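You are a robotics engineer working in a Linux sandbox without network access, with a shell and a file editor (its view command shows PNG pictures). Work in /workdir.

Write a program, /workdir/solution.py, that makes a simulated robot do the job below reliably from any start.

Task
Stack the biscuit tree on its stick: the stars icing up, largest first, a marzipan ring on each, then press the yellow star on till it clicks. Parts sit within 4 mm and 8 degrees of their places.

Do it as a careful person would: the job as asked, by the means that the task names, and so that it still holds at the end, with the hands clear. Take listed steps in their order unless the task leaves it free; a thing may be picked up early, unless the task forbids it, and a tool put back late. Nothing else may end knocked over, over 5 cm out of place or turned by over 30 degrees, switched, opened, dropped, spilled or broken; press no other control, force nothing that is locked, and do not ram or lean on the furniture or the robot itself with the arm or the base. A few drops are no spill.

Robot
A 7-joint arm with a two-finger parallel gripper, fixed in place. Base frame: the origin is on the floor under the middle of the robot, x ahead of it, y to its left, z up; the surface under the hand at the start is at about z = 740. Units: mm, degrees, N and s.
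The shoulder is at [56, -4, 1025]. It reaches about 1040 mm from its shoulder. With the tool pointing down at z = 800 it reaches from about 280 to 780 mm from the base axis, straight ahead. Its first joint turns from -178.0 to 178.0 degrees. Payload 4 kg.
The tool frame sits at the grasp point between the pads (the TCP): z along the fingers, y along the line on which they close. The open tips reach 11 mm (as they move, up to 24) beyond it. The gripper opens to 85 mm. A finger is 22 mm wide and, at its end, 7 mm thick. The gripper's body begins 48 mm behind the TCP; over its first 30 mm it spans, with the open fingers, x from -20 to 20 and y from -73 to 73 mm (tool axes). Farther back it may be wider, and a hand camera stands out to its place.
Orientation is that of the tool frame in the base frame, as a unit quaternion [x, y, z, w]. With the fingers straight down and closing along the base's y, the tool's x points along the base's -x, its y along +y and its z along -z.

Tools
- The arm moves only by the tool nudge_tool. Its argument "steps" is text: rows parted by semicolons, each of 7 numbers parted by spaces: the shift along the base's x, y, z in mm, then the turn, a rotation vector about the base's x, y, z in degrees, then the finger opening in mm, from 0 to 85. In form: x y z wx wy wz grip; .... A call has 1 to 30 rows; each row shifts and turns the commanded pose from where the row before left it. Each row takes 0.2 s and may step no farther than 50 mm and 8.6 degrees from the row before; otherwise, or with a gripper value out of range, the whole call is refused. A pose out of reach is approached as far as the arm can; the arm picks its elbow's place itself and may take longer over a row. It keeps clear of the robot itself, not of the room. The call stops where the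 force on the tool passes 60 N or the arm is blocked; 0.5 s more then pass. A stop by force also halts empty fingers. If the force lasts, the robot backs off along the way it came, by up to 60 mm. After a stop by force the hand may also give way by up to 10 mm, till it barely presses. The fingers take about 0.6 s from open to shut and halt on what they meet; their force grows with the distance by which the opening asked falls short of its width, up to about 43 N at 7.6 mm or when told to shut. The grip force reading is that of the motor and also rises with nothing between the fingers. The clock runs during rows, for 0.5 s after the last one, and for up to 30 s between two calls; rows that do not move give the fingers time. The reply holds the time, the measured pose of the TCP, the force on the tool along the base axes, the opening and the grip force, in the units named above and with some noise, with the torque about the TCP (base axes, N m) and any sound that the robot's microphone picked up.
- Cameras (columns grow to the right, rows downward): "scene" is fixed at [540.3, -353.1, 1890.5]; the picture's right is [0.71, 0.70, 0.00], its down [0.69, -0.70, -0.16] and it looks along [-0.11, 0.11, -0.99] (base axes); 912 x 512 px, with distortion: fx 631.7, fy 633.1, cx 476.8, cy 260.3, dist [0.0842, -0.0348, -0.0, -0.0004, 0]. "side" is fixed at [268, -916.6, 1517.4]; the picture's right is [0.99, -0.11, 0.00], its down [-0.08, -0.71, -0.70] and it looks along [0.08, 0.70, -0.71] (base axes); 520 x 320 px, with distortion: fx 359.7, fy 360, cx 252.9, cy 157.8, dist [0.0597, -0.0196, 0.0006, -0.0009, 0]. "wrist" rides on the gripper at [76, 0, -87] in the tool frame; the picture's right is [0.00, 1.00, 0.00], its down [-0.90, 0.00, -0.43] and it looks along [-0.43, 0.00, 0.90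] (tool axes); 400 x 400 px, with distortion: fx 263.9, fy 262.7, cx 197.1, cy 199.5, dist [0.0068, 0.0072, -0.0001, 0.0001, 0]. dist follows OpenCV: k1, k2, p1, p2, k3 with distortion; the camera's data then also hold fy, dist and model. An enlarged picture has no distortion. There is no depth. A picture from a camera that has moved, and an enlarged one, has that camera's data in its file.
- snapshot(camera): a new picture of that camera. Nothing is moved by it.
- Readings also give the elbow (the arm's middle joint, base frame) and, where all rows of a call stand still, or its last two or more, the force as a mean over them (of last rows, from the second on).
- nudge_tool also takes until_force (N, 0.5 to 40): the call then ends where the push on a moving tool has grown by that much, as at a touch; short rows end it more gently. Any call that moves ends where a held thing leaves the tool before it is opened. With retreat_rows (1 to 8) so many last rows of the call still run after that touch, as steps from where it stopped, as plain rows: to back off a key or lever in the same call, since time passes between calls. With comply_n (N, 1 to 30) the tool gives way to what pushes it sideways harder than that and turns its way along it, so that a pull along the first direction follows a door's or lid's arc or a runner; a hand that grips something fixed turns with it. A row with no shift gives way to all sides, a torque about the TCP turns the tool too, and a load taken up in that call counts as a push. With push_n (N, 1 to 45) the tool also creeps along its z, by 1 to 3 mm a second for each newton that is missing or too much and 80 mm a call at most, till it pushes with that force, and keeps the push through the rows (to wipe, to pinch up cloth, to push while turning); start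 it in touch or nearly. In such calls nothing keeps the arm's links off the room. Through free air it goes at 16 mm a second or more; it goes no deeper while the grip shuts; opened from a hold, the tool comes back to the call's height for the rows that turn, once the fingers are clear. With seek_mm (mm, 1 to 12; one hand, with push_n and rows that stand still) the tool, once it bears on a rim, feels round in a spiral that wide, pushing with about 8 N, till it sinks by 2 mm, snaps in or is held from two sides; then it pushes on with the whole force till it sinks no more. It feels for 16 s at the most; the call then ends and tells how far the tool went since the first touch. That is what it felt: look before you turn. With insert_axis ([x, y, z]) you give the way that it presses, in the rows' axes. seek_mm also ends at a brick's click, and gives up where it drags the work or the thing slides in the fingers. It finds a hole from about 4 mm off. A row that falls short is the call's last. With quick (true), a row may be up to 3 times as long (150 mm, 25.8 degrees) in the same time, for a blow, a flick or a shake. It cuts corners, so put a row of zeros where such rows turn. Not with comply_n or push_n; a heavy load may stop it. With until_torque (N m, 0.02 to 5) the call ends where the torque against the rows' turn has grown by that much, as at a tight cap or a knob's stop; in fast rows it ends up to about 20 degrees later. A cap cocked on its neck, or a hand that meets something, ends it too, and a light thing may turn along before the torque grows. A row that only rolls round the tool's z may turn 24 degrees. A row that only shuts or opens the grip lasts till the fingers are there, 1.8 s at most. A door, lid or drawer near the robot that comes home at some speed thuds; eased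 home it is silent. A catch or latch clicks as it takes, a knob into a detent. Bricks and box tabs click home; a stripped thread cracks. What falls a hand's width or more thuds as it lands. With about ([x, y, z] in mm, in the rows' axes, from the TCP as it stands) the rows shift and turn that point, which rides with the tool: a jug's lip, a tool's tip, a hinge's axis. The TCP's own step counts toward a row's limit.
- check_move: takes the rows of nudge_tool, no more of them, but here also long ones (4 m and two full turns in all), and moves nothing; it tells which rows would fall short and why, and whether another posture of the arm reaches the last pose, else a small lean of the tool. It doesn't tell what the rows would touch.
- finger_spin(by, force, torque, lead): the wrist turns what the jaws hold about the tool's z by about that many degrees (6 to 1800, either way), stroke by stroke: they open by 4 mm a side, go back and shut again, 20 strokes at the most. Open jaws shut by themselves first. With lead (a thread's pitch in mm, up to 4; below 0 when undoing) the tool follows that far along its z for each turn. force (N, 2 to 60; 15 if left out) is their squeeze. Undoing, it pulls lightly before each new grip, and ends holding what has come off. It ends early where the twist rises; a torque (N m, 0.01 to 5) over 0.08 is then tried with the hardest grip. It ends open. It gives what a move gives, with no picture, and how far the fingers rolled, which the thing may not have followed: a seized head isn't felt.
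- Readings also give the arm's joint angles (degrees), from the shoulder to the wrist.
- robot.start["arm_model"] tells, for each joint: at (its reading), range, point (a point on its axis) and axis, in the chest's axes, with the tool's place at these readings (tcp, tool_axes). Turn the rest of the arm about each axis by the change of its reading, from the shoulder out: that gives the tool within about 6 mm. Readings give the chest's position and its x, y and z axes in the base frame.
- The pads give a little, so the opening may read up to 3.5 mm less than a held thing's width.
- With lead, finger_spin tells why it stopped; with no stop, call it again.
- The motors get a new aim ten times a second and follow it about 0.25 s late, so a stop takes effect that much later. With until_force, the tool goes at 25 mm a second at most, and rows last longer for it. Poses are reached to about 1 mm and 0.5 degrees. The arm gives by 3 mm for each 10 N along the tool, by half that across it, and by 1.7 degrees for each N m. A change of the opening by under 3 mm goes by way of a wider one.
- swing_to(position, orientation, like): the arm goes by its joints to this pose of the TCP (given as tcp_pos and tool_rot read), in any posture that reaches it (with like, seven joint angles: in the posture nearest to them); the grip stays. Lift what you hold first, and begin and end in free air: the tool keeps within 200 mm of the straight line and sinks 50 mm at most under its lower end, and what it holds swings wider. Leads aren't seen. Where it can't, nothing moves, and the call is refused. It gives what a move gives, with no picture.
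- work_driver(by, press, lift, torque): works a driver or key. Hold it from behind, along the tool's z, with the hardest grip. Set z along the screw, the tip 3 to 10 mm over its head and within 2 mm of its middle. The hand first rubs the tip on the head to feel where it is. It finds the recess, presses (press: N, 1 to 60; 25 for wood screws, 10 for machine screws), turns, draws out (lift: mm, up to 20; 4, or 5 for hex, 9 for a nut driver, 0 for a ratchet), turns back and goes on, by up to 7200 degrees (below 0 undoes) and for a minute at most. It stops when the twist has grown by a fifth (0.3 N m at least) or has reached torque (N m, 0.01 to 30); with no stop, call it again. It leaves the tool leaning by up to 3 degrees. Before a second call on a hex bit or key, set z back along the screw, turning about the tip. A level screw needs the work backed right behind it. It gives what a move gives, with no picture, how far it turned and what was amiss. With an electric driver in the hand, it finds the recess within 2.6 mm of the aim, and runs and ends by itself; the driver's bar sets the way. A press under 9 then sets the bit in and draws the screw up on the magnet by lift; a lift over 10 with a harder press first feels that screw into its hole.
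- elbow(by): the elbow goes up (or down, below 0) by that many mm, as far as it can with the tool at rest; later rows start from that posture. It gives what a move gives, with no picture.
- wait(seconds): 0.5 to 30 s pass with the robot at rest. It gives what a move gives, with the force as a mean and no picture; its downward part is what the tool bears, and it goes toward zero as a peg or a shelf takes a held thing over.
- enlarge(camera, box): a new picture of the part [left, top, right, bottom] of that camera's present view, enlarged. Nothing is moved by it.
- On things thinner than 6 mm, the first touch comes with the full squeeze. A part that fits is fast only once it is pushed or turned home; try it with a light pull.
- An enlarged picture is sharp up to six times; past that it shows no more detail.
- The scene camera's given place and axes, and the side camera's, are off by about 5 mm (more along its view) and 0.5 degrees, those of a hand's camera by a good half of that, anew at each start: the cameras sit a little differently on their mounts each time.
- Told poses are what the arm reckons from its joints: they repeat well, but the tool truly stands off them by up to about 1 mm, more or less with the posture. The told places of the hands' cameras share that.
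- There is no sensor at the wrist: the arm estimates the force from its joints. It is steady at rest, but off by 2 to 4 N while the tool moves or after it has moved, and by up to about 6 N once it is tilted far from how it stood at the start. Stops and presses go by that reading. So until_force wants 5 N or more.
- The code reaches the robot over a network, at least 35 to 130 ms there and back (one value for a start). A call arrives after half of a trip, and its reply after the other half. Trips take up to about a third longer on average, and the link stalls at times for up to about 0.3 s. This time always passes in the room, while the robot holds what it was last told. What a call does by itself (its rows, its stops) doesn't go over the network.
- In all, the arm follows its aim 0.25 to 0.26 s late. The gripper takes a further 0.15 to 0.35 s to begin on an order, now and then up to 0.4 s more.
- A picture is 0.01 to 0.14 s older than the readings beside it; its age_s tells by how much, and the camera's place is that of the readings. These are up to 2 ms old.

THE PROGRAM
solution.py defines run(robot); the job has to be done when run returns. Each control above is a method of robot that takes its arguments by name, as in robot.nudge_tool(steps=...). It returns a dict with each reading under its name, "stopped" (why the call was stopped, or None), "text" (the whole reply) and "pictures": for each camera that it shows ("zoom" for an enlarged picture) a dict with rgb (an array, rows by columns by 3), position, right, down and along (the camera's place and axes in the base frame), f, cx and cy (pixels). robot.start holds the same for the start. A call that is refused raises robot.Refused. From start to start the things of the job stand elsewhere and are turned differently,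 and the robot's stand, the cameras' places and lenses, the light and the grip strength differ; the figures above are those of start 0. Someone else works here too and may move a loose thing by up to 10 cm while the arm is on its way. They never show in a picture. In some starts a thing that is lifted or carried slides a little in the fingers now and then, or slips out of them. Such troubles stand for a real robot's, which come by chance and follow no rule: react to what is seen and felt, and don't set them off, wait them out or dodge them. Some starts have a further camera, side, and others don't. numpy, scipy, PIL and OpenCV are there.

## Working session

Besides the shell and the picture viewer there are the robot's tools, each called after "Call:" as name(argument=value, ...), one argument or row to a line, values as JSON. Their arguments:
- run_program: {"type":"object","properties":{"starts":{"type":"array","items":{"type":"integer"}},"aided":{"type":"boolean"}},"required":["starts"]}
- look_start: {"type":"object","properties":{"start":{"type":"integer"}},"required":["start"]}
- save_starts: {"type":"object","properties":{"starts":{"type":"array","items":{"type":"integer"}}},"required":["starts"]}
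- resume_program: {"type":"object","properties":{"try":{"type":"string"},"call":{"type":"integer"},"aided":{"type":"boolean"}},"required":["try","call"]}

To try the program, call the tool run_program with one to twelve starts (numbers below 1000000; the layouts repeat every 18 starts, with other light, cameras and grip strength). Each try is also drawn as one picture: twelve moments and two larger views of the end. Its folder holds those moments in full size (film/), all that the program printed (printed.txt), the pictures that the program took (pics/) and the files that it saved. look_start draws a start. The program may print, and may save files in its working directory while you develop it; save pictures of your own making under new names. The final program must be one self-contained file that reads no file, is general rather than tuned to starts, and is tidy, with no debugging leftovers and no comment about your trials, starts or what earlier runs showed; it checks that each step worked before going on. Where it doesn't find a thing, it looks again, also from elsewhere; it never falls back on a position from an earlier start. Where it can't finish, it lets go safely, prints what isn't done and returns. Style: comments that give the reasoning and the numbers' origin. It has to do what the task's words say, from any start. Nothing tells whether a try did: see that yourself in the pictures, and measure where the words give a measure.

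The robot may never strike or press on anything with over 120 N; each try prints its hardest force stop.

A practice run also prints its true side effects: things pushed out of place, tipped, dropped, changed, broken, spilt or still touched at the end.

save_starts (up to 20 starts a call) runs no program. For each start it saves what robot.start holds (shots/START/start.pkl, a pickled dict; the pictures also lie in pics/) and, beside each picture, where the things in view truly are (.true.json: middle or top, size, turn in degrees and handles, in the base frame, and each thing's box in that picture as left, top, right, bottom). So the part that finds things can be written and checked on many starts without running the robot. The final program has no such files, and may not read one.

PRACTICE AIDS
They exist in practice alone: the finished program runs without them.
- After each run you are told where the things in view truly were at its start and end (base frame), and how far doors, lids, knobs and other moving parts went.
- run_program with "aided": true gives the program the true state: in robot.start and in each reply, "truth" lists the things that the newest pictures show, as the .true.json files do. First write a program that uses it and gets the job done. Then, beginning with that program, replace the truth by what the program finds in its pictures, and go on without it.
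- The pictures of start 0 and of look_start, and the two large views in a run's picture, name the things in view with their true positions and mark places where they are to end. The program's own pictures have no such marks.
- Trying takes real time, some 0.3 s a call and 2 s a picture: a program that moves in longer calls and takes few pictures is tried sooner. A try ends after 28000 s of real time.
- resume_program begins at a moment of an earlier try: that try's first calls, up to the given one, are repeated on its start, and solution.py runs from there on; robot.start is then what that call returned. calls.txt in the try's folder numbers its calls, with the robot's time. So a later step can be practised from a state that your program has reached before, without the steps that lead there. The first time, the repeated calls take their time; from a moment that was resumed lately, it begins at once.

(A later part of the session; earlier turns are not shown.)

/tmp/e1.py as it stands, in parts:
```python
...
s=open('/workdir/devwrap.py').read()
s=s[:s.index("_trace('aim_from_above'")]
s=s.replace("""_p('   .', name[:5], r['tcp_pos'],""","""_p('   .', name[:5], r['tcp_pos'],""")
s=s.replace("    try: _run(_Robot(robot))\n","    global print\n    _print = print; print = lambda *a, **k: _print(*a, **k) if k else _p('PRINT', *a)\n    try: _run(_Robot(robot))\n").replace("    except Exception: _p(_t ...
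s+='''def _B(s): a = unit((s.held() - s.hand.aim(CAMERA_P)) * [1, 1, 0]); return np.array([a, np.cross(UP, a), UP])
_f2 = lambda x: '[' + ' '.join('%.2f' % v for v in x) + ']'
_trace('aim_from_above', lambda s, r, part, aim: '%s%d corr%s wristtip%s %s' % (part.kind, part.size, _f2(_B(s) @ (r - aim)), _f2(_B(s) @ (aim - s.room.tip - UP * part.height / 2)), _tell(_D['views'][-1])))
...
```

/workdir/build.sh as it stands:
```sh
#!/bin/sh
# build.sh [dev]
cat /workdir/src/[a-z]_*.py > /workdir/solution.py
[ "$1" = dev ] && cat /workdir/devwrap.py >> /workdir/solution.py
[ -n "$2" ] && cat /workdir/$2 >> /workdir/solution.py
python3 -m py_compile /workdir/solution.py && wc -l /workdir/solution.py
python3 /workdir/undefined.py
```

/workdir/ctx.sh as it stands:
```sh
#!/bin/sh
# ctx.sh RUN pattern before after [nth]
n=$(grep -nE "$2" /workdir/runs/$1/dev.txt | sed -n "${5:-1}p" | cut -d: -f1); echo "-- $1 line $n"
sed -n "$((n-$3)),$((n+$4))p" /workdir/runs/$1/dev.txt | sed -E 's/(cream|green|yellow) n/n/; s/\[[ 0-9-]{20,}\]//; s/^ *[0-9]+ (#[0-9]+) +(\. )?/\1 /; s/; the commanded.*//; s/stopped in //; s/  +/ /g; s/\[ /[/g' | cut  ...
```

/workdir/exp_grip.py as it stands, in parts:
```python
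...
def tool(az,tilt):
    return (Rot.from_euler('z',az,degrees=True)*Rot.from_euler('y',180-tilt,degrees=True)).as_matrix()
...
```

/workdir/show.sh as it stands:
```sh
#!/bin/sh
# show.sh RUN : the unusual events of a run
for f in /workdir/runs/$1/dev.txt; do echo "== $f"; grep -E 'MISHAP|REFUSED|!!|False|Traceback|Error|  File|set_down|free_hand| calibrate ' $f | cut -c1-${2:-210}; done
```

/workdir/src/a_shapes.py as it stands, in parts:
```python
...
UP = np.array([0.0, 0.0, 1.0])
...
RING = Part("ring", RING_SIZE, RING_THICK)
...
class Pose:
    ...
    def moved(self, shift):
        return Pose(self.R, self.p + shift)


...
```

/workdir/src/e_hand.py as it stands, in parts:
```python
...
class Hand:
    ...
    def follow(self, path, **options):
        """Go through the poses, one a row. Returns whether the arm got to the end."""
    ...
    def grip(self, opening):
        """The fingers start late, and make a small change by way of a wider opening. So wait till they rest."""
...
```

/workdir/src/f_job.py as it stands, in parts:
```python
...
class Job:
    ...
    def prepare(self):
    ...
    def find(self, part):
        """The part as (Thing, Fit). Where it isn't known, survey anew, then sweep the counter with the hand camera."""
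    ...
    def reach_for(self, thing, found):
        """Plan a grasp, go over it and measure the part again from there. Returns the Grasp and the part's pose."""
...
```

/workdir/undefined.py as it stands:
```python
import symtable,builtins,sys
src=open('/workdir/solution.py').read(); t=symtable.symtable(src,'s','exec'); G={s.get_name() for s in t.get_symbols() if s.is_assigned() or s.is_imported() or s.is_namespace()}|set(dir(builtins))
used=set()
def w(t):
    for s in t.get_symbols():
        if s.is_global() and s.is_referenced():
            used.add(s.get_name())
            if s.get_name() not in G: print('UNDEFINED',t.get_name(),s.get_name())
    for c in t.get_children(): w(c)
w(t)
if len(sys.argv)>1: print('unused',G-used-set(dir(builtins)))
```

```bash
cd /workdir && cat > st.py <<'E'
import re,glob,sys,numpy as np
np.set_printoptions(precision=2,suppress=True,linewidth=200)
V=lambda s:np.array(s.split(),float)
from collections import defaultdict
A=defaultdict(list); S=defaultdict(list); L=[]
for g in sys.argv[1:]:
  for f in sorted(glob.glob(f'runs/{g}/dev.txt')):
    lags=[]
    for l in open(f):
        m=re.search(r'lag \[(.*?)\]',l)
        if m: lags.append(V(m[1]))
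        m=re.search(r'aim_from_above ([a-z]+)(\d+) corr\[(.*?)\] wristtip\[(.*?)\](?:.* m([\d.]+))?',l)
        cl=lambda k,s:k+('L' if k=='star' and int(s)>70 else '')
        if m: A[cl(m[1],m[2])].append(np.r_[V(m[3])[:2],V(m[4]),float(m[5] or 0)])
        m=re.search(r'sinks (\w+) ([a-z]+)(\d+) z (\S+) slid \[(.*?)\] tilt (\S+)',l)
        if m:
            e=float(m[4])>-7.2
            S[cl(m[2],m[3]),e].append(np.r_[m[1]=='True',V(m[5]),float(m[6])])
            if e: L.append(np.r_[lags[-1]-lags[-2],lags[-2]-lags[-3],lags[-3]-lags[-4],lags[-1]])
for k,a in A.items():
    a=np.array(a); u=(a[:,:2]!=0).any(1); w=(a[:,2:5]!=0).any(1); print(k,len(a),'used',u.sum(),'mean',a[u,:2].mean(0),'sd',a[u,:2].std(0),'max',abs(a[u,:2]).max(0,initial=0),'| tip',w.sum(),a[w,2:5].mean(0),a[w,2:5].std(0),'m',np.percentile(a[:,5],[0,20,50]))
for k,a in S.items():
    a=np.array(a); ok=a[:,0]>0; print(k,len(a),'ok',ok.sum(),'mean',a[ok,1:].mean(0),'sd',a[ok,1:].std(0),'max',a[ok,1:].max(0))
print('lag rms',np.sqrt((np.array(L)**2).mean(0)))
E
python3 st.py '016_*'; grep -h -E "align_scene|stand_from" runs/016_*/dev.txt | sed -E 's/  +/ /g'| cut -c1-170
```

```text
starL 16 used 16 mean [ 0.95 -0.38] sd [0.58 0.59] max [1.73 1.39] | tip 16 [-0.03 -0.01  0.07] [0.26 0.25 0.21] m [0.84 0.9  0.93]
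ring 28 used 23 mean [ 0.38 -0.48] sd [0.69 0.95] max [1.98 1.95] | tip 28 [-0.07 -0.04 -0.12] [0.16 0.19 0.21] m [0.   0.69 0.8 ]
star 11 used 9 mean [ 0.66 -0.03] sd [0.68 0.87] max [1.5  1.21] | tip 11 [-0.02 -0.08 -0.09] [0.26 0.16 0.31] m [0.55 0.76 0.79]
topper 3 used 0 mean [nan nan] sd [nan nan] max [0. 0.] | tip 3 [-0.72 -0.07 -0.14] [0.39 0.18 0.73] m [0.6  0.6  0.61]
('starL', True) 16 ok 16 mean [ 0.23 -0.   -0.09  0.01] sd [0.14 0.02 0.04 0.03] max [ 0.55  0.03 -0.01  0.1 ]
('starL', False) 107 ok 107 mean [ 0.06 -0.   -0.04  0.07] sd [0.13 0.03 0.05 0.08] max [0.42 0.11 0.09 0.3 ]
('ring', True) 28 ok 27 mean [ 0.16  0.01 -0.06  0.46] sd [0.08 0.03 0.03 0.57] max [ 0.38  0.07 -0.02  2.7 ]
('star', True) 11 ok 10 mean [ 0.23  0.   -0.08  0.09] sd [0.1  0.02 0.05 0.12] max [0.37 0.03 0.02 0.4 ]
('topper', True) 3 ok 3 mean [ 1.08  0.02 -0.83  0.47] sd [1.43 0.12 1.16 0.17] max [3.1  0.14 0.02 0.7 ]
lag rms [0.43 0.37 0.48 0.46 0.42 0.52 0.44 0.48 0.53 0.5  0.45 0.46]
 8 #4 stand_from_above 2_stand_from_above_0 red n1 m0.68 p[ 588.5 -307.8 736.8] d[ 1.7 -2.2 -3.2] tilt0.0 ERR[-4.5 -6.8 -3.2] t0
 45 #23 stand_from_above 12_stand_from_above_0 red n1 m0.69 p[ 588.5 -307.8 736.7] d[ 1.7 -2.2 -3.3] tilt0.0 ERR[-4.5 -6.8 -3.3] t0
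 45 #24 align_scene True [5.5 7.1 2.9] 13_align_scene_0 wood n2 m0.84 p[ 594. -299.8 927.6] d[-0. 0.9 -0. ] tilt0.2 ERR[1. 1.2 0.6] t0
 8 #4 stand_from_above 2_stand_from_above_0 red n1 m0.84 p[ 626.5 -175.5 739.6] d[ 0.9 -1.2 -0.4] tilt0.0 ERR[-8.5 -2.5 -0.4] t0
 43 #23 stand_from_above 12_stand_from_above_0 red n1 m0.84 p[ 626.5 -175.5 739.6] d[ 0.9 -1.2 -0.4] tilt0.0 ERR[-8.5 -2.5 -0.4] t0
 43 #24 align_scene True [7.5 2.6 0.2] 13_align_scene_0 wood n2 m0.85 p[ 635.2 -172.5 927.8] d[1.2 0.4 0. ] tilt0.4 ERR[0.2 0.5 0.8] t0
 9 #5 stand_from_above 2_stand_from_above_0 red n1 m0.98 p[ 607.7 -199.5 738.9] d[ 0.6 -1.1 -1.1] tilt0.0 ERR[-4.3 16.5 -1.1] t0
 54 #28 stand_from_above 14_stand_from_above_0 red n1 m0.98 p[ 607.7 -199.4 739. ] d[ 0.6 -1.1 -1. ] tilt0.0 ERR[-4.3 16.6 -1. ] t0
 54 #29 align_scene True [ 4.2 -16.3 0.6] 15_align_scene_0 wood n2 m0.82 p[ 612.3 -216.6 927.6] d[ 0.4 -0.9 0. ] tilt0.1 ERR[ 0.3 -0.6 0.6] t0
 8 #4 stand_from_above 2_stand_from_above_0 red n1 m0.85 p[ 612.4 -143. 739.3] d[ 1.3 -1.8 -0.7] tilt0.0 ERR[ 0.4 2. -0.7] t0
 55 #27 stand_from_above 14_stand_from_above_0 red n1 m0.86 p[ 612.4 -143. 739.3] d[ 1.4 -1.8 -0.7] tilt0.0 ERR[ 0.4 2. -0.7] t0
 55 #28 align_scene True [-1.3 -1. 0.5] 15_align_scene_0 wood n2 m0.85 p[ 611.2 -144.5 927.8] d[ 0.1 -0.4 0. ] tilt0.1 ERR[-0.8 0.5 0.8] t0/workdir/st.py:21: RuntimeWarning: Mean of empty slice.
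  a=np.array(a); u=(a[:,:2]!=0).any(1); w=(a[:,2:5]!=0).any(1); print(k,len(a),'used',u.sum(),'mean',a[u,:2].mean(0),'sd',a[u,:2].std(0),'max',abs(a[u,:2]).max(0,initial=0),'| tip',w.sum(),a[w,2:5].mean(0),a[w,2:5].std(0),'m',np.percentile(a[:,5],[0,20,50]))
numpy/_core/_methods.py:136: RuntimeWarning: invalid value encountered in divide
  ret = um.true_divide(
numpy/_core/_methods.py:222: RuntimeWarning: Degrees of freedom <= 0 for slice
  ret = _var(a, axis=axis, dtype=dtype, out=out, ddof=ddof,
numpy/_core/_methods.py:180: RuntimeWarning: invalid value encountered in divide
  arrmean = um.true_divide(arrmean, div, out=arrmean,
numpy/_core/_methods.py:211: RuntimeWarning: invalid value encountered in divide
  ret = um.true_divide(
```

```bash
cd /workdir && sed -i 's#^sed -n "$((n-$3)),$((n+$4))p" /workdir/runs/$1/dev.txt |#grep -v " lag " /workdir/runs/$1/dev.txt | sed -n "$((n-$3)),$((n+$4))p" |#; s#^n=$(grep -nE "$2" /workdir/runs/$1/dev.txt#n=$(grep -v " lag " /workdir/runs/$1/dev.txt | grep -nE "$2"#' ctx.sh && sed -i 's#| cut -c1#| grep -v " lag " | sed -E "s/\\[[ 0-9-]{20,}\\]//; s/  +/ /g; s/; the commanded pose is now the measured one//" | cut -c1#' show.sh; W=110 ./ctx.sh 016_start6 '#260 ' 12 1; W=110 ./ctx.sh 016_start6 '#478 ' 5 8; W=110 ./ctx.sh 016_start6 '#523 ' 5 28
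```

```text
-- 016_start6 line 301
#248 nudge [535.8, -129.6, 811.9] F [0.1, 0.8, 0.1] g 84.6 0.0 
#249 reach_for 88_reach_for_5 n2 m0.83 p[533.9 -133.7 745.9] d[0. 0.3 0.3] tilt0.4 ERR[-0.1 0.3 -0.1] t0
#250 nudge [535.3, -129.6, 811.9] F [0.6, 1.5, -0.3] g 35.1 0.1 
#251 nudge [535.3, -129.6, 811.9] F [0.4, 1.7, -0.4] g 35.1 0.0 
#252 nudge [534.7, -129.4, 766.4] F [-0.1, 0.6, -0.2] g 35.1 0.1 
#253 nudge [535.1, -129.5, 767.4] F [0.5, 0.8, -0.7] g 27.3 0.1 
#254 nudge [535.1, -129.5, 767.3] F [0.6, 0.5, -0.8] g 27.3 0.0 
#255 nudge [535.1, -129.5, 767.4] F [0.7, 0.7, -0.8] g 22.6 6.3 
#256 nudge [535.1, -129.5, 767.4] F [0.7, 0.6, -0.8] g 22.6 6.7 
#257 nudge [535.1, -129.5, 767.4] F [0.7, 0.5, -0.9] g 22.6 6.3 
#258 nudge [535.1, -129.5, 767.4] F [0.7, 0.5, -0.9] g 22.6 7.4 
#259 nudge [535.1, -129.5, 767.4] F [0.5, 0.4, -0.5] g 22.2 25.7 
#260 nudge [535.1, -129.4, 766.4] F [-0.5, 0.7, 0.2] g 22.2 0.0 !! row 1: the held thing left the tool
#260 MISHAP take the fingers didn't close on it properly | 88_reach_for_5 n2 m0.83 p[533.9 -133.7 745.9] d[0. 
-- 016_start6 line 552
#473 nudge [937.0, -36.9, 810.8] F [0.1, -0.5, -0.6] g 35.5 0.2 
#474 nudge [938.1, -36.2, 766.3] F [1.2, -1.3, -0.1] g 35.5 0.0 
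#475 nudge [938.0, -36.2, 766.3] F [0.8, -1.4, -0.4] g 27.7 0.1 
#476 nudge [938.0, -36.2, 766.3] F [0.9, -1.6, -0.4] g 27.7 0.1 
#477 nudge [938.0, -36.2, 766.4] F [1.0, -1.3, -0.3] g 20.7 0.8 
#478 nudge [938.0, -36.2, 766.4] F [1.1, -1.3, -0.4] g 21.1 1.3 !! row 1: the held thing left the tool
#479 nudge [938.0, -36.2, 766.4] F [1.1, -1.3, -0.3] g 21.1 1.6 
#480 nudge [938.0, -36.2, 766.4] F [1.0, -1.2, -0.3] g 21.1 1.1 
#481 nudge [938.0, -36.2, 766.4] F [1.2, -1.4, -0.5] g 20.7 4.3 
#482 nudge [938.0, -36.2, 766.4] F [1.2, -1.2, -0.4] g 20.7 4.2 
#483 nudge [938.3, -36.0, 811.7] F [0.3, -1.7, -1.1] g 20.7 4.6 
#483 take 150_reach_for_11 n2 m0.96 p[945. -34.5 746.2] d[0.5 -0.2 0.6] tilt1.2 ERR[0. -0.5 0.2] t0
#484 follow_stand [611.9 -215.7 927.6] 151_follow_stand_11 red n1 m0.98 p[612. -215.7 739.6] d[0.1 0. 0. ] til
#485 nudge [609.9, -223.9, 969.0] F [2.2, -2.6, 0.9] g 20.7 4.3 
-- 016_start6 line 601
#518 nudge [533.9, -129.2, 811.1] F [-0.9, 1.2, -0.1] g 34.7 0.1 
#519 nudge [533.9, -129.2, 811.1] F [-0.9, 1.3, 0.0] g 34.7 0.0 
#520 nudge [535.2, -128.2, 765.9] F [-0.1, 1.0, 0.5] g 34.7 0.0 
#521 nudge [535.2, -128.2, 765.9] F [0.4, 0.2, 0.8] g 28.1 0.1 
#522 nudge [535.2, -128.2, 765.9] F [0.2, 0.4, 0.5] g 28.1 0.1 
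#523 nudge [535.1, -128.0, 766.3] F [-0.5, 0.9, -0.2] g 19.9 2.0 !! row 2: the held thing left the tool
#524 nudge [535.1, -128.0, 766.3] F [-0.3, 1.0, -0.2] g 19.9 2.1 
#525 nudge [535.2, -128.0, 766.4] F [-0.7, 1.0, 0.1] g 19.9 2.6 
#526 nudge [535.2, -128.0, 766.4] F [-0.7, 1.0, 0.2] g 19.9 2.0 
#527 nudge [535.1, -128.0, 766.4] F [-0.8, 1.1, -0.4] g 19.5 4.8 
#528 nudge [535.2, -128.0, 766.4] F [-0.7, 1.0, -0.4] g 19.5 4.6 
#529 nudge [534.4, -128.3, 811.7] F [-1.5, 1.0, -0.5] g 19.5 4.9 
#529 take 165_reach_for_11 n2 m0.75 p[534.2 -140.4 740.7] d[0.3 -5.8 -4.8] tilt7.5 ERR[0.2 -6.4 -5.3] t0
#530 follow_stand [611.9 -215.7 927.6] 166_follow_stand_11 red n1 m0.99 p[612. -215.9 739.6] d[0.1 -0.1 -0. ] 
#531 nudge [562.8, -182.6, 948.4] F [0.7, -1.1, 0.1] g 19.5 5.2 
#532 nudge [611.7, -219.3, 969.5] F [0.4, -1.7, 0.5] g 19.5 4.9 
#533 sight 167_sight_11 n2 m0.99 p[611.9 -204.8 943.7] d[-0.4 10.9 -4.5] tilt1.5 ERR[-0.1 11.2 -5.3] t7
#533 over_tip 167_sight_11 n2 m0.99 p[611.9 -204.8 943.7] d[-0.4 10.9 -4.5] tilt1.5 ERR[-0.1 11.2 -5.3] t7 woo
#534 nudge [611.5, -230.5, 966.5] F [2.2, -1.2, 0.5] g 19.5 4.8 
#535 sight 168_sight_11 n1 m0.98 p[611.5 -215.1 940. ] d[-0. 0.8 -0.4] tilt0.6 ERR[-0.5 11.9 -6. ] t7
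#536 aim_from_above ring24 corr[0.00 0.00 0.00] wristtip[-0.01 0.18 0.02] 169_aim_from_above_11 n1 m0.42 p[607
#537 nudge [612.3, -231.3, 963.0] F [2.2, -1.6, 1.2] g 19.5 5.0 
#538 nudge [612.8, -230.3, 961.0] F [0.8, -2.5, 0.5] g 19.5 4.5 
#539 nudge [612.0, -230.5, 958.8] F [2.1, -1.2, 0.6] g 19.5 4.7 
#540 nudge [612.4, -231.0, 955.2] F [1.8, -0.7, 1.0] g 19.5 5.4 
#541 sight 170_sight_11 n1 m0.99 p[612.5 -215.5 928.7] d[-0.1 0.7 -0.4] tilt2.8 ERR[-0.5 11.5 -5.3] t5
#541 sinks True ring24 z -5.7 slid [0.03 0.07 -0.03] tilt 2.7
#542 nudge [612.2, -232.0, 914.7] F [0.4, -2.9, 5.6] g 19.5 4.5 
#543 nudge [612.2, -231.9, 914.7] F [0.4, -1.1, 0.4] g 30.4 0.1 !! heard: thud
#544 nudge [612.3, -231.9, 914.9] F [0.6, -1.1, 0.3] g 30.4 0.0 
#545 nudge [613.0, -230.7, 942.2] F [1.4, -0.8, -1.3] g 30.4 0.0 
#546 sees_seated False 171_sees_seated_11 n1 m0.88 p[612. -211.3 882.7] d[0.2 4.5 -2.9] tilt4.8 ERR[0. 3.7 -2.
#547 follow_stand [611.9 -215.7 927.6] 172_follow_stand_11 red n1 m1.00 p[612. -216.2 739.6] d[0.2 -0.4 0. ] t
#548 nudge [582.6, -266.4, 1008.7] F [1.0, -1.2, 0.4] g 85.0 0.1 
```

```bash
cd /workdir && cat > rg.py <<'E'
import re,glob,sys
for g in sys.argv[1:]:
  for f in sorted(glob.glob(f'runs/{g}/dev.txt')):
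    out=[];cur=None
    for l in open(f):
        if ' reach_for ' in l and 'cream' in l and 'MISHAP' not in l: cur=[]
        elif cur is not None:
            m=re.search(r' g ([\d.]+) ([\d.]+)',l)
            if m and float(m[1])<24.5: cur.append(m[1]+'/'+m[2]+'L'*('left' in l))
            if ' take ' in l: out.append(' '.join(cur[:-1] if len(cur)<3 else [cur[0]]+[c for c in cur[1:-1] if 'L' in c]+[cur[-1]])); cur=None
        m=re.search(r'sees_seated \w+ \S+ cream.* d\[(.*?)\]',l)
        if m and out: d=[float(x) for x in m[1].split()]; out[-1]+=' <%.1f>'%(d[0]**2+d[1]**2)**.5
    print(f.split('/')[1],' | '.join(out))
E
python3 rg.py '011_*' '014_*' '016_*'
```

```text
011_start1 22.7/1.2 22.4/4.5 <1.1> | 23.0/3.7 <0.4> | 23.0/2.6 22.7/5.3 <0.9>
011_start12 23.1/2.5 22.8/5.1 <0.4> | 23.1/2.4 22.8/4.8 <0.6> | 23.1/2.8 22.8/7.5 <0.9> | 23.1/2.8 23.1/3.0 <0.5> | 23.1/4.7 <0.2> | 22.8/2.0 22.5/4.9 <1.0> | 22.8/4.3 <0.2>
011_start2 23.2/4.7 <0.1> | 23.2/4.0 <0.5> | 22.7/1.1 22.4/4.4 <1.0> | 22.7/1.0 22.4/3.4 | 22.7/1.5 22.4/3.2 <1.2> | 22.4/1.0L 22.1/3.4 <0.5> | 23.2/4.6 <0.4> | 23.2/2.9 23.2/2.2 <0.1>
011_start3 
014_start1 22.7/0.7 22.4/4.8 | 23.0/3.7 | 22.7/3.4 | 22.4/2.0 19.8/25.5L 23.0/0.0 | 23.0/4.8 | 22.7/2.6 22.7/3.3 | 22.4/0.0 21.1/4.1 | 22.7/3.6 <0.9> | 23.0/4.6 | 23.0/3.8 | 22.4/1.1L 21.8/4.2 | 22.7/1.6 22.4/3.9 | 23.0/3.4 | 23.0/4.5 | 22.7/1.6 22.4/4.6 | 22.7/3.3 | 23.0/2.2 22.7/4.7 | 19.8/22.4 | 23.0/3.5
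014_start3 22.8/1.2 22.4/3.3 | 23.1/4.2 | 23.1/3.6 | 23.1/4.4 | 23.1/3.0 | 23.1/2.2 22.8/3.7 | 23.1/3.0 <0.2> | 22.8/0.8 21.9/5.3 | 22.4/0.3 21.9/4.7 <1.8> | 22.8/0.6 21.9/5.0 <2.4> | 23.1/5.4 <0.6> | 23.1/1.8 22.8/5.1 | 23.1/2.2 22.8/5.1 <0.6> | 23.1/2.9 22.8/5.7 <0.7> | 22.8/3.4 <0.4>
014_start4 23.1/2.9 23.1/2.6 | 22.8/1.8 20.8/1.0 | 22.8/4.2 <0.0> <0.0> | 22.8/0.4 22.4/4.3 | 22.8/2.0 22.4/2.1 | 23.1/4.3 | 23.1/2.2 22.4/5.0 | 22.4/2.4 22.4/2.7 | 22.8/1.0 22.1/4.4 | 23.8/2.9 23.8/2.6
014_start5 23.2/2.4 22.8/5.1 | 23.2/2.9 23.2/2.5 <0.4> | 22.8/5.1 <0.6> | 22.8/2.6 22.4/5.2 | 23.2/3.9 | 23.2/1.8 22.8/4.6 | 23.2/3.7 | 23.2/3.8 <0.7> | 23.2/4.5 | 23.2/2.3 22.8/4.9 | 23.2/3.9 | 23.2/3.1 <0.5> | 23.2/3.0 <0.9> | 22.4/1.2 21.6/1.7L 21.6/1.7 <2.1>
014_start6 23.0/3.8 | 23.0/4.0 <0.2> <3.7> | 23.0/2.4 22.6/5.0 | 22.6/1.2 22.2/4.2 | 23.0/4.1 | 22.6/3.1 <0.8>
014_start7 22.8/1.8 22.4/4.9 | 22.8/3.6 <1.7> <0.0> | 23.2/4.1 <2.2> <0.0> | 22.8/2.1 22.8/5.3 | 22.8/3.3 | 23.2/4.4 | 23.2/4.1 <2.2>
016_start1 22.7/1.2 22.4/4.4 <0.5> | 23.0/5.2 23.0/5.5 <0.8> | 22.7/7.4 23.0/4.1 <0.7> | 22.1/0.9L 21.1/3.8 <3.6> <1.4> | 22.7/6.1 22.7/4.1 <0.6> | 22.7/2.2 22.7/5.0 <0.3> | 22.7/4.0 22.7/4.3 <0.6>
016_start5 23.2/2.0 22.8/5.2 <1.4> | 22.4/3.1 22.4/3.1 <1.0> | 22.8/4.5 22.8/4.5 <0.9> | 22.8/4.6 22.8/4.3 <1.1> | 22.8/3.5 22.8/3.4 <0.6>
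016_start6 23.0/4.1 23.0/3.8 <0.9> | 22.6/0.2 22.2/4.0 <0.4> | 22.6/6.3 22.2/0.0L | 22.2/3.1 22.2/3.4 <0.4> | 22.6/5.1 22.6/5.1 <0.5> | 22.2/5.1 22.2/5.2 <0.6> | 20.7/0.8 21.1/1.3L 20.7/4.6 <3.9> <2.8> <2.8> | 19.9/2.0L 19.5/4.9 <4.5> <3.0> | 21.4/7.8 21.8/4.6 <2.3>
016_start8 23.5/2.4 23.1/4.1 <0.6> | 22.4/2.1 22.4/3.0 <0.9> | 23.1/4.8 23.1/4.6 <0.3> | 22.9/3.4 22.9/4.3 <0.2> | 23.1/4.4 23.1/4.4 <0.6> | 22.4/3.6 22.4/3.3 <0.8> | 23.1/4.4 23.1/4.6 <0.4>
```

```bash
cd /workdir && cat > /workdir/solution.py <<'E'
def run(robot):
    out=open('g.txt','w'); st={'t':0,'s':1}
    def call(ops,move=False):
        rows=[]
        for o in ops:
            st['s']*=-1; rows.append('0 0 %g 0 0 0 %g'%(st['s']*1.0*move,o))
        r=robot.nudge_tool(steps=';'.join(rows)); dt=r['time']-st['t']; st['t']=r['time']
        return '%.1f/%.0f(%.1f)'%(r['grip_width'],r['grasp_force'],dt)
    for move in (False,True):
        for step in (0.6,1,2,2.7,3.1,3.5,4,4.5,5.5):
            o=[]
            for k in range(4):
                call([40]); a=call([22+step]); o.append(a.split('/')[0]+'>'+call([22],move)+'>'+call([22]).split('/')[0])
            print(move,step,' '.join(o),file=out,flush=True)
    import numpy as np
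    for move in (False,True):
        for step in (0.25,0.5,1,2,3.2):
            o=[]
            for k in range(4):
                ops=22+step*np.arange(int(6.5/step))[::-1]
                call([40]); a=call([ops[0]+step]); o.append(call(ops,move)+'>'+call([22]).split('/')[0])
            print('ramp',move,step,len(ops),' '.join(o),file=out,flush=True)
E
```

```text
(no output)
```

Call:
run_program(
  starts=[1],
  aided=true,
)

```text
start 1: the program ran to its end; ended at 590 s after 448 calls; force stops 0; side effects: none; picture: runs/017_start1/film.png
truly, at the start (base frame, mm): tree stand middle [593.0, -301.0, 834.0], turned 47.0 degrees; star biscuit middle [776.0, -356.0, 745.0], turned 24.0 degrees; marzipan ring middle [722.0, 33.0, 746.0], turned 5.0 degrees; star biscuit middle [307.0, -520.0, 745.0], turned -49.0 degrees; marzipan ring middle [714.0, -231.0, 764.0], turned -81.0 degrees; star biscuit middle [573.0, -486.0, 760.0], turned -111.0 degrees; marzipan ring middle [478.0, -259.0, 746.0], turned 175.0 degrees; star biscuit middle [841.0, -113.0, 763.0], turned 140.0 degrees; marzipan ring middle [520.0, -218.0, 746.0], turned -92.0 degrees; star biscuit middle [364.0, -320.0, 763.0], turned 134.0 degrees; marzipan ring middle [259.0, -441.0, 746.0], turned 72.0 degrees; star biscuit middle [824.0, 28.0, 745.0], turned 2.0 degrees; marzipan ring middle [418.0, -171.0, 746.0], turned -101.0 degrees; star biscuit middle [863.0, -222.0, 745.0], turned 155.0 degrees; marzipan ring middle [392.0, -581.0, 746.0], turned -68.0 degrees; sugar star middle [433.0, -226.0, 763.0], turned 45.0 degrees
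truly, at the end (base frame, mm): tree stand middle [593.0, -301.0, 834.0], turned 47.0 degrees; star biscuit middle [776.0, -356.0, 745.0], turned 24.0 degrees; marzipan ring middle [722.0, 33.0, 746.0], turned 5.0 degrees; star biscuit middle [307.0, -520.0, 745.0], turned -49.0 degrees; marzipan ring middle [714.0, -231.0, 764.0], turned -81.0 degrees; star biscuit middle [573.0, -486.0, 760.0], turned -111.0 degrees; marzipan ring middle [478.0, -259.0, 746.0], turned 175.0 degrees; star biscuit middle [841.0, -113.0, 763.0], turned 140.0 degrees; marzipan ring middle [520.0, -218.0, 746.0], turned -92.0 degrees; star biscuit middle [364.0, -320.0, 763.0], turned 134.0 degrees; marzipan ring middle [259.0, -441.0, 746.0], turned 72.0 degrees; star biscuit middle [824.0, 28.0, 745.0], turned 2.0 degrees; marzipan ring middle [418.0, -171.0, 746.0], turned -101.0 degrees; star biscuit middle [863.0, -222.0, 745.0], turned 155.0 degrees; marzipan ring middle [392.0, -581.0, 746.0], turned -68.0 degrees; sugar star middle [433.0, -226.0, 763.0], turned 45.0 degrees
```

```bash
cd /workdir && cat runs/017*/g.txt
```

```text
False 0.6 22.7>22.7/0(0.8)>22.7 22.7>22.7/0(0.8)>22.7 22.7>22.7/0(0.8)>22.7 22.7>22.7/0(0.8)>22.7
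False 1 22.7>22.7/0(0.8)>22.7 22.7>22.7/0(0.8)>22.7 22.7>22.7/0(0.8)>22.7 22.7>22.7/0(0.8)>22.7
False 2 23.7>21.8/0(1.4)>21.8 23.7>21.8/0(1.5)>21.8 23.7>22.1/0(1.4)>22.1 24.0>22.4/0(1.4)>22.4
False 2.7 25.3>22.4/0(1.3)>22.4 25.3>22.4/0(1.2)>22.4 25.3>22.4/0(1.3)>22.4 25.3>22.4/0(1.3)>22.4
False 3.1 25.3>22.4/0(1.3)>22.4 25.3>22.4/0(1.3)>22.4 25.3>22.4/0(1.3)>22.4 25.3>22.4/0(1.3)>22.4
False 3.5 25.3>22.4/0(1.3)>22.4 25.3>22.4/0(1.2)>22.4 25.3>22.4/0(1.3)>22.4 25.3>22.4/0(1.3)>22.4
False 4 26.2>22.4/0(1.7)>22.4 26.2>22.4/0(1.0)>22.4 26.2>22.4/0(1.1)>22.4 26.2>22.4/0(1.7)>22.4
False 4.5 26.2>22.4/0(1.5)>22.4 26.2>22.4/0(1.7)>22.4 26.2>22.4/0(1.0)>22.4 26.2>22.4/0(1.7)>22.4
False 5.5 27.5>22.4/0(1.2)>22.4 27.5>21.8/0(1.2)>21.8 27.5>22.1/0(1.5)>22.1 28.2>22.1/0(1.9)>22.1
True 0.6 22.7>22.7/0(0.8)>22.7 22.7>22.7/0(0.8)>22.7 22.7>22.7/0(0.8)>22.7 22.7>22.7/0(0.8)>22.7
True 1 22.7>22.7/0(0.8)>22.7 22.7>22.7/0(0.8)>22.7 22.7>22.7/0(0.7)>22.7 22.7>22.7/0(0.8)>22.7
True 2 24.0>22.1/0(1.5)>22.1 24.0>22.4/0(1.3)>22.4 24.3>22.4/0(1.4)>22.4 24.3>22.4/0(1.6)>22.4
True 2.7 24.3>22.4/0(1.4)>22.4 24.3>21.8/0(1.3)>21.8 24.3>21.8/0(1.4)>22.4 24.3>21.8/0(1.4)>21.8
True 3.1 25.0>21.8/0(1.3)>21.8 25.0>21.8/0(1.3)>21.8 25.0>21.8/0(1.3)>21.8 25.0>21.8/0(1.3)>21.8
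True 3.5 25.6>21.8/0(1.3)>21.8 25.6>21.8/0(1.3)>21.8 25.6>21.8/0(1.3)>21.8 25.6>21.8/0(1.4)>21.8
True 4 25.6>22.1/0(1.3)>22.1 25.9>22.1/0(1.4)>22.1 25.9>22.1/0(1.3)>22.1 25.9>22.1/0(1.3)>22.1
True 4.5 26.9>21.8/0(1.0)>21.8 26.9>21.8/0(1.0)>21.8 26.9>21.8/0(1.0)>21.8 26.9>21.8/0(1.2)>21.8
True 5.5 27.5>21.8/0(1.7)>21.8 27.5>22.1/0(1.5)>22.1 27.2>22.1/0(1.2)>22.1 27.2>22.1/0(1.2)>22.1
ramp False 0.25 26 22.4/0(6.8)>22.4 22.4/0(7.4)>22.4 21.8/0(7.0)>21.8 22.1/0(8.0)>22.1
ramp False 0.5 13 22.4/0(4.4)>22.4 22.7/0(4.2)>22.7 22.1/0(4.9)>22.1 36.5/1(5.1)>22.4
ramp False 1 6 21.8/0(2.9)>21.8 21.8/0(2.7)>21.8 22.1/0(2.5)>22.1 22.1/0(2.5)>22.1
ramp False 2 3 22.1/0(2.3)>22.1 22.1/0(2.0)>22.1 22.4/0(2.2)>22.4 22.4/0(1.9)>22.4
ramp False 3.2 2 22.4/0(1.5)>22.4 22.4/0(1.1)>22.4 22.4/0(1.0)>22.4 22.4/0(1.2)>22.4
ramp True 0.25 26 22.1/0(7.4)>22.1 22.1/0(7.6)>22.1 22.4/0(6.7)>22.4 22.1/0(7.2)>22.1
ramp True 0.5 13 22.1/0(4.3)>22.1 22.4/0(4.5)>22.4 22.4/0(4.4)>22.4 22.4/0(4.6)>22.4
ramp True 1 6 22.7/0(2.2)>22.7 22.1/0(2.5)>22.1 22.4/0(3.9)>22.4 22.1/0(3.3)>22.1
ramp True 2 3 22.1/0(2.1)>22.1 24.0/2(2.1)>22.1 22.4/0(2.7)>22.4 22.4/0(2.0)>22.4
ramp True 3.2 2 22.4/0(1.7)>22.4 22.4/0(1.2)>22.4 22.4/0(1.8)>22.4 22.4/0(1.7)>22.4
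```

```bash
cd /workdir && cut -c1-200 runs/015_start1/printed.txt | head -12; for k in 1 2; do W=100 ./ctx.sh 014_start1 'g 19.8 ' 3 3 $k | sed -E 's/\[.*\] g//'; done; sed -n '253,261p;475,482p' runs/016_start6/calls.txt | tr '\n' ' '
```

```text
1.6s 26.2/0.1 | 1.7s 22.7/1.1 | 0.7s 22.7/0.8
1.2s 25.6/0.0 | 1.3s 36.8/0.7 | 1.3s 22.4/2.6
1.2s 26.2/0.1 | 1.0s 22.7/1.1 | 0.8s 22.7/1.1
1.2s 25.6/0.1 | 1.3s 31.4/2.5 | 0.8s 22.7/1.8
1.1s 25.6/0.1 | 1.4s 37.1/0.0 | 0.8s 22.7/1.4
1.2s 26.2/0.0 | 1.9s 22.7/1.6 | 0.8s 22.7/1.9
1.2s 26.2/0.1 | 1.8s 22.4/1.8 | 0.8s 22.4/1.7
21.6 0.8s 22.4/2.0 | 0.8s 22.4/1.7 | 0.8s 22.4/1.8
21.9 0.8s 22.4/1.6 | 0.8s 22.4/1.8 | 0.8s 22.4/1.6
22.4 0.8s 22.4/1.6 | 0.7s 22.4/1.6 | 0.8s 22.4/1.7
21.9 0.8s 22.4/1.6 | 0.8s 22.4/1.4 | 0.8s 22.4/1.7
-- 014_start1 line 162
#144 nudge  35.5 0.1 
#145 nudge  26.2 0.0 
#146 nudge  22.4 2.0 
#147 nudge  19.8 25.5 !! row 3: the held thing left the 
#148 nudge  23.0 0.0 
#148 MISHAP take the fingers didn't close on it properly | 53_reach_for_1 n2 m0.97 p[418.5 -171. 745
#149 nudge  34.6 0.1 
-- 014_start1 line 630
#541 nudge  35.2 0.1 
#542 nudge  35.2 0.1 
#543 nudge  25.9 0.1 
#544 nudge  19.8 22.4 
#545 nudge  33.3 0.1 
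#546 nudge  23.0 0.2 
#546 MISHAP take the fingers didn't close on it properly | 176_reach_for_3 n2 m0.94 p[516.5 -198. 74
253 347.4 s nudge_tool 254 348.1 s nudge_tool 255 349.5 s nudge_tool 256 350.3 s nudge_tool 257 351.2 s nudge_tool 258 352.0 s nudge_tool 259 353.5 s nudge_tool 260 354.6 s nudge_tool 261 356.0 s nudge_tool 475 656.1 s nudge_tool 476 656.9 s nudge_tool 477 658.8 s nudge_tool 478 659.6 s nudge_tool 479 660.5 s nudge_tool 480 661.3 s nudge_tool 481 662.7 s nudge_tool 482 663.4 s nudge_tool 
```

```bash
cd /workdir && cat > /workdir/solution.py <<'E'
def run(robot):
    out=open('g.txt','w'); st={'t':0,'s':1}
    def call(ops,move=0):
        rows=[]
        for o in ops:
            if move: st['s']*=-1
            rows.append('0 0 %g 0 0 0 %g'%(st['s']*move,o))
        r=robot.nudge_tool(steps=';'.join(rows)); dt=r['time']-st['t']; st['t']=r['time']
        return r['grip_width'],dt
    for a in (24.5,26.5,28,31,35):
        for n in (1,2,3):
            o=[]
            for k in range(9):
                call([45]); call([a]); w,dt=call([22]*n,15); r=robot.wait(seconds=1); st['t']=r['time']; w2,dt2=call([22])
                o.append('%.1f'%w+('(%.1f)'%dt)*(dt>0.75+.2*n)+('>%.1f'%r['grip_width'])*(abs(r['grip_width']-w)>.1)+('>>%.1f'%w2)*(abs(w2-r['grip_width'])>.1 or dt2>.95))
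            print(a,n,' '.join(o),file=out,flush=True)
    for a in (24.5,26.5,28,31,35):
        o=[]
        for k in range(14):
            call([45]); call([a]); o.append('%.1f'%call([22])[1])
        print(a,' '.join(sorted(o)),file=out,flush=True)
E
```

```text
(no output)
```

Call:
run_program(
  starts=[1],
  aided=true,
)

```text
start 1: the program ran to its end; ended at 1081 s after 885 calls; force stops 0; side effects: none; picture: runs/018_start1/film.png
truly, at the start (base frame, mm): tree stand middle [593.0, -301.0, 834.0], turned 47.0 degrees; star biscuit middle [776.0, -356.0, 745.0], turned 24.0 degrees; marzipan ring middle [722.0, 33.0, 746.0], turned 5.0 degrees; star biscuit middle [307.0, -520.0, 745.0], turned -49.0 degrees; marzipan ring middle [714.0, -231.0, 764.0], turned -81.0 degrees; star biscuit middle [573.0, -486.0, 760.0], turned -111.0 degrees; marzipan ring middle [478.0, -259.0, 746.0], turned 175.0 degrees; star biscuit middle [841.0, -113.0, 763.0], turned 140.0 degrees; marzipan ring middle [520.0, -218.0, 746.0], turned -92.0 degrees; star biscuit middle [364.0, -320.0, 763.0], turned 134.0 degrees; marzipan ring middle [259.0, -441.0, 746.0], turned 72.0 degrees; star biscuit middle [824.0, 28.0, 745.0], turned 2.0 degrees; marzipan ring middle [418.0, -171.0, 746.0], turned -101.0 degrees; star biscuit middle [863.0, -222.0, 745.0], turned 155.0 degrees; marzipan ring middle [392.0, -581.0, 746.0], turned -68.0 degrees; sugar star middle [433.0, -226.0, 763.0], turned 45.0 degrees
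truly, at the end (base frame, mm): tree stand middle [593.0, -301.0, 834.0], turned 47.0 degrees; star biscuit middle [776.0, -356.0, 745.0], turned 24.0 degrees; marzipan ring middle [722.0, 33.0, 746.0], turned 5.0 degrees; star biscuit middle [307.0, -520.0, 745.0], turned -49.0 degrees; marzipan ring middle [714.0, -231.0, 764.0], turned -81.0 degrees; star biscuit middle [573.0, -486.0, 760.0], turned -111.0 degrees; marzipan ring middle [478.0, -259.0, 746.0], turned 175.0 degrees; star biscuit middle [841.0, -113.0, 763.0], turned 140.0 degrees; marzipan ring middle [520.0, -218.0, 746.0], turned -92.0 degrees; star biscuit middle [364.0, -320.0, 763.0], turned 134.0 degrees; marzipan ring middle [259.0, -441.0, 746.0], turned 72.0 degrees; star biscuit middle [824.0, 28.0, 745.0], turned 2.0 degrees; marzipan ring middle [418.0, -171.0, 746.0], turned -101.0 degrees; star biscuit middle [863.0, -222.0, 745.0], turned 155.0 degrees; marzipan ring middle [392.0, -581.0, 746.0], turned -68.0 degrees; sugar star middle [433.0, -226.0, 763.0], turned 45.0 degrees
```

```bash
cd /workdir && cat runs/018*/g.txt
```

```text
24.5 1 22.4(1.3) 22.1(1.3) 22.1(1.3) 22.1(1.3) 22.1(1.3) 22.1(1.3) 22.1(1.3) 22.1(1.3) 22.1(1.3)
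24.5 2 22.1(1.6) 22.1(1.6) 22.1(1.7) 22.1(1.7) 22.1 22.1(1.5) 22.1(1.5) 22.1(1.5) 22.1(1.5)
24.5 3 21.8(1.7) 21.8(1.7) 21.8 21.8 21.8(1.7) 21.8 21.8 21.8(1.6) 22.1(1.7)
26.5 1 22.1(1.3) 22.1(1.3) 22.1(1.3) 22.1(1.3) 22.1(1.3) 22.1(1.3) 22.1(1.3) 22.4(1.7) 22.4(1.3)
26.5 2 22.4(1.5) 22.4(1.5) 22.4 22.4 22.1(1.5) 22.1 22.1 22.1(1.5) 22.1
26.5 3 22.1 22.1(1.7) 22.1 22.1 22.1 22.1 22.1 22.1 21.8
28 1 22.4(1.7) 22.4(1.3) 22.4(1.3) 22.4(1.3) 22.4(1.3) 22.4(1.3) 22.4(1.3) 22.4(1.3) 22.4(1.5)>>22.4
28 2 22.4(1.5) 22.4 22.4 22.4(1.5) 22.4 22.1 24.0(1.5)>22.1 22.1(1.5) 22.1(1.5)
28 3 22.1 22.1(1.7) 22.1 22.1(1.7) 22.1 22.1(1.8) 22.1 22.1(1.7) 22.1
31 1 22.1(1.3) 22.1(1.4) 22.1(1.3) 22.1(1.4) 22.1(1.3) 22.1(1.3) 22.1(1.3) 22.1(1.3) 22.1(1.3)
31 2 22.1(1.5) 22.1 22.1(1.5) 22.1(1.5) 22.1 22.1 22.1 22.1(1.5) 22.1
31 3 22.1 22.1 22.1 22.1 22.1 22.1 22.1 22.1 22.1
35 1 22.1(1.4) 22.1(1.3) 22.1(1.3) 22.1(1.3) 22.1(1.3) 22.1(1.2) 22.1(1.3) 22.1(1.3) 22.1(1.3)
35 2 22.1 22.1 22.1 22.1 22.1(1.5) 22.1(1.5) 22.1(1.5) 22.1(1.5) 22.1(1.5)
35 3 22.1 22.1 22.1 22.1 22.1 22.1 22.1 22.1 22.1
24.5 1.3 1.3 1.3 1.3 1.3 1.3 1.3 1.3 1.3 1.3 1.3 1.4 1.4 1.5
26.5 1.0 1.2 1.2 1.2 1.2 1.2 1.5 1.5 1.5 1.5 1.7 1.7 1.7 1.9
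28 1.0 1.2 1.2 1.2 1.2 1.4 1.5 1.5 1.5 1.5 1.7 1.7 1.7 1.8
31 1.0 1.0 1.0 1.2 1.2 1.2 1.2 1.2 1.2 1.2 1.2 1.2 1.2 1.2
35 0.9 1.0 1.0 1.0 1.1 1.2 1.2 1.2 1.2 1.2 1.2 1.2 1.2 1.2
```

```bash
cd /workdir && cat > x3.py <<'E'

def _run(R):
    j=Job(R); h=j.hand; j.prepare(); out=open('g.txt','w'); j.room.stacked=0
    for a,b in ((35,22.4),(31,22.4),(25,22.4),(28,22.4),(35,23.0),(35,21.9),(45,22.4)):
        try:
            plan=None
            while plan is None:
                thing,found=j.find(RING); plan=j.reach_for(thing,found)
        except Mishap as e: print(e,file=out); continue
        grasp,pose=plan; tool=pose@grasp.hold; h.grip(35); h.move(tool,step=12); j.room.things.remove(thing); thing.failures=9; j.room.things.append(thing)
        def g(o,n=1):
            t=h.reading['time']; h.opening=o; ok=h.follow([h.aim]*n); r=h.reading; return '%.1f/%.1f(%.1f)'%(r['grip_width'],r['grasp_force'],r['time']-t)+'L'*(not ok), r['time']-t
        o=[]
        for k in range(12):
            if a<35: g(a)
            s=g(b)[0]
            if k>7: s2,dt=g(b,3); s+='>'+s2 if dt>1.35 else ''
            o.append(s); g(max(a,35))
        print(a,b,' '.join(o),file=out,flush=True)
        h.move(tool.moved(45*UP))
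E
./build.sh dev x3.py
```

```text
1737 /workdir/solution.py
```

Call:
run_program(
  starts=[8],
  aided=true,
)

```text
start 8: the program ran to its end; ended at 489 s after 339 calls; force stops 0; side effects: none; picture: runs/019_start8/film.png
truly, at the start (base frame, mm): tree stand middle [612.0, -145.0, 834.0], turned -135.0 degrees; star biscuit middle [763.0, -45.0, 763.0], turned -135.0 degrees; marzipan ring middle [494.0, -90.0, 746.0], turned 13.0 degrees; star biscuit middle [410.0, -274.0, 763.0], turned -97.0 degrees; marzipan ring middle [698.0, 252.0, 746.0], turned -40.0 degrees; star biscuit middle [616.0, -329.0, 756.0], turned -149.0 degrees; marzipan ring middle [465.0, -43.0, 746.0], turned -97.0 degrees; star biscuit middle [778.0, 204.0, 754.0], turned 99.0 degrees; marzipan ring middle [322.0, -129.0, 746.0], turned 130.0 degrees; star biscuit middle [234.0, -319.0, 745.0], turned 40.0 degrees; marzipan ring middle [504.0, -200.0, 764.0], turned -23.0 degrees; star biscuit middle [581.0, 0.0, 745.0], turned -146.0 degrees; marzipan ring middle [532.0, -427.0, 746.0], turned 87.0 degrees; star biscuit middle [526.0, 72.0, 745.0], turned -73.0 degrees; marzipan ring middle [416.0, -397.0, 764.0], turned -52.0 degrees; sugar star middle [708.0, -193.0, 763.0], turned 67.0 degrees
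truly, at the end (base frame, mm): tree stand middle [612.0, -145.0, 834.0], turned -135.0 degrees; star biscuit middle [763.0, -45.0, 763.0], turned -135.0 degrees; marzipan ring middle [493.0, -90.0, 746.0], turned 14.0 degrees; star biscuit middle [410.0, -274.0, 763.0], turned -97.0 degrees; marzipan ring middle [697.0, 252.0, 746.0], turned -41.0 degrees; star biscuit middle [616.0, -329.0, 756.0], turned -149.0 degrees; marzipan ring middle [463.0, -43.0, 746.0], turned -97.0 degrees; star biscuit middle [778.0, 204.0, 754.0], turned 99.0 degrees; marzipan ring middle [321.0, -130.0, 746.0], turned 130.0 degrees; star biscuit middle [234.0, -319.0, 745.0], turned 40.0 degrees; marzipan ring middle [503.0, -199.0, 764.0], turned -23.0 degrees; star biscuit middle [581.0, 0.0, 745.0], turned -146.0 degrees; marzipan ring middle [532.0, -427.0, 746.0], turned 86.0 degrees; star biscuit middle [526.0, 72.0, 745.0], turned -73.0 degrees; marzipan ring middle [416.0, -396.0, 764.0], turned -53.0 degrees; sugar star middle [708.0, -193.0, 763.0], turned 67.0 degrees
stacked 0 real 283 cpu 22
```

```bash
cd /workdir && cat runs/019*/g.txt
```

```text
35 22.4 23.5/1.8(1.3) 23.5/1.9(1.4) 23.5/1.8(1.2) 23.5/2.0(1.3) 23.5/1.9(1.2) 23.5/1.9(1.2) 23.5/1.3(1.2) 23.5/1.4(1.2) 23.5/2.5(1.2) 23.5/2.1(1.2) 23.5/2.0(1.2) 23.5/1.6(1.2)
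31 22.4 23.1/0.9(1.2) 23.1/2.1(1.2) 23.1/1.9(1.1) 23.1/1.7(1.0) 23.1/1.9(1.2) 23.1/2.3(1.1) 23.1/1.9(1.0) 23.1/1.8(1.2) 23.5/1.0(1.2) 23.1/1.5(1.2) 23.1/1.9(1.2) 23.1/1.8(1.2)
25 22.4 23.5/1.4(1.4) 23.5/1.6(1.2) 23.5/1.7(1.3) 23.5/1.5(1.3) 23.5/2.3(1.3) 23.5/2.2(1.3) 23.5/2.2(1.3) 23.5/2.0(1.3) 23.5/1.7(1.4) 23.5/1.5(1.3) 23.5/1.9(1.4) 23.5/1.6(1.3)
28 22.4 22.9/0.9(1.9) 23.1/0.8(1.7) 22.9/1.3(1.9) 23.1/0.7(1.2) 23.1/0.3(1.5) 22.9/1.3(1.7) 22.9/0.3(1.0) 22.9/0.2(1.2) 22.9/0.8(1.5) 22.9/0.0(1.0) 22.9/0.1(1.2) 22.9/1.2(1.7)
35 23.0 23.5/1.0(1.2) 23.5/1.1(1.2) 23.5/0.7(1.2) 23.5/0.2(1.2) 23.5/1.2(1.2) 23.5/0.4(1.2) 23.5/0.2(1.2) 23.5/1.0(1.2) 23.5/0.3(1.2) 23.5/0.1(1.2) 23.5/1.4(1.2) 23.5/0.1(1.2)
35 21.9 22.9/1.7(1.2) 22.9/2.1(1.2) 22.9/1.9(1.2) 22.9/1.8(1.2) 22.9/2.2(1.2) 22.9/1.8(1.2) 22.9/1.7(1.2) 22.9/1.4(1.2) 22.9/1.6(1.2) 22.9/2.3(1.2) 22.9/2.2(1.3) 22.9/1.7(1.2)
45 22.4 23.5/1.6(1.2) 23.5/1.9(1.2) 23.5/1.7(1.2) 23.5/1.7(1.2) 23.5/1.9(1.2) 23.5/2.1(1.4) 23.5/1.8(1.2) 23.5/2.0(1.2) 23.5/1.8(1.3) 23.5/1.8(1.2) 23.5/1.7(1.2) 23.5/1.6(1.2)
```

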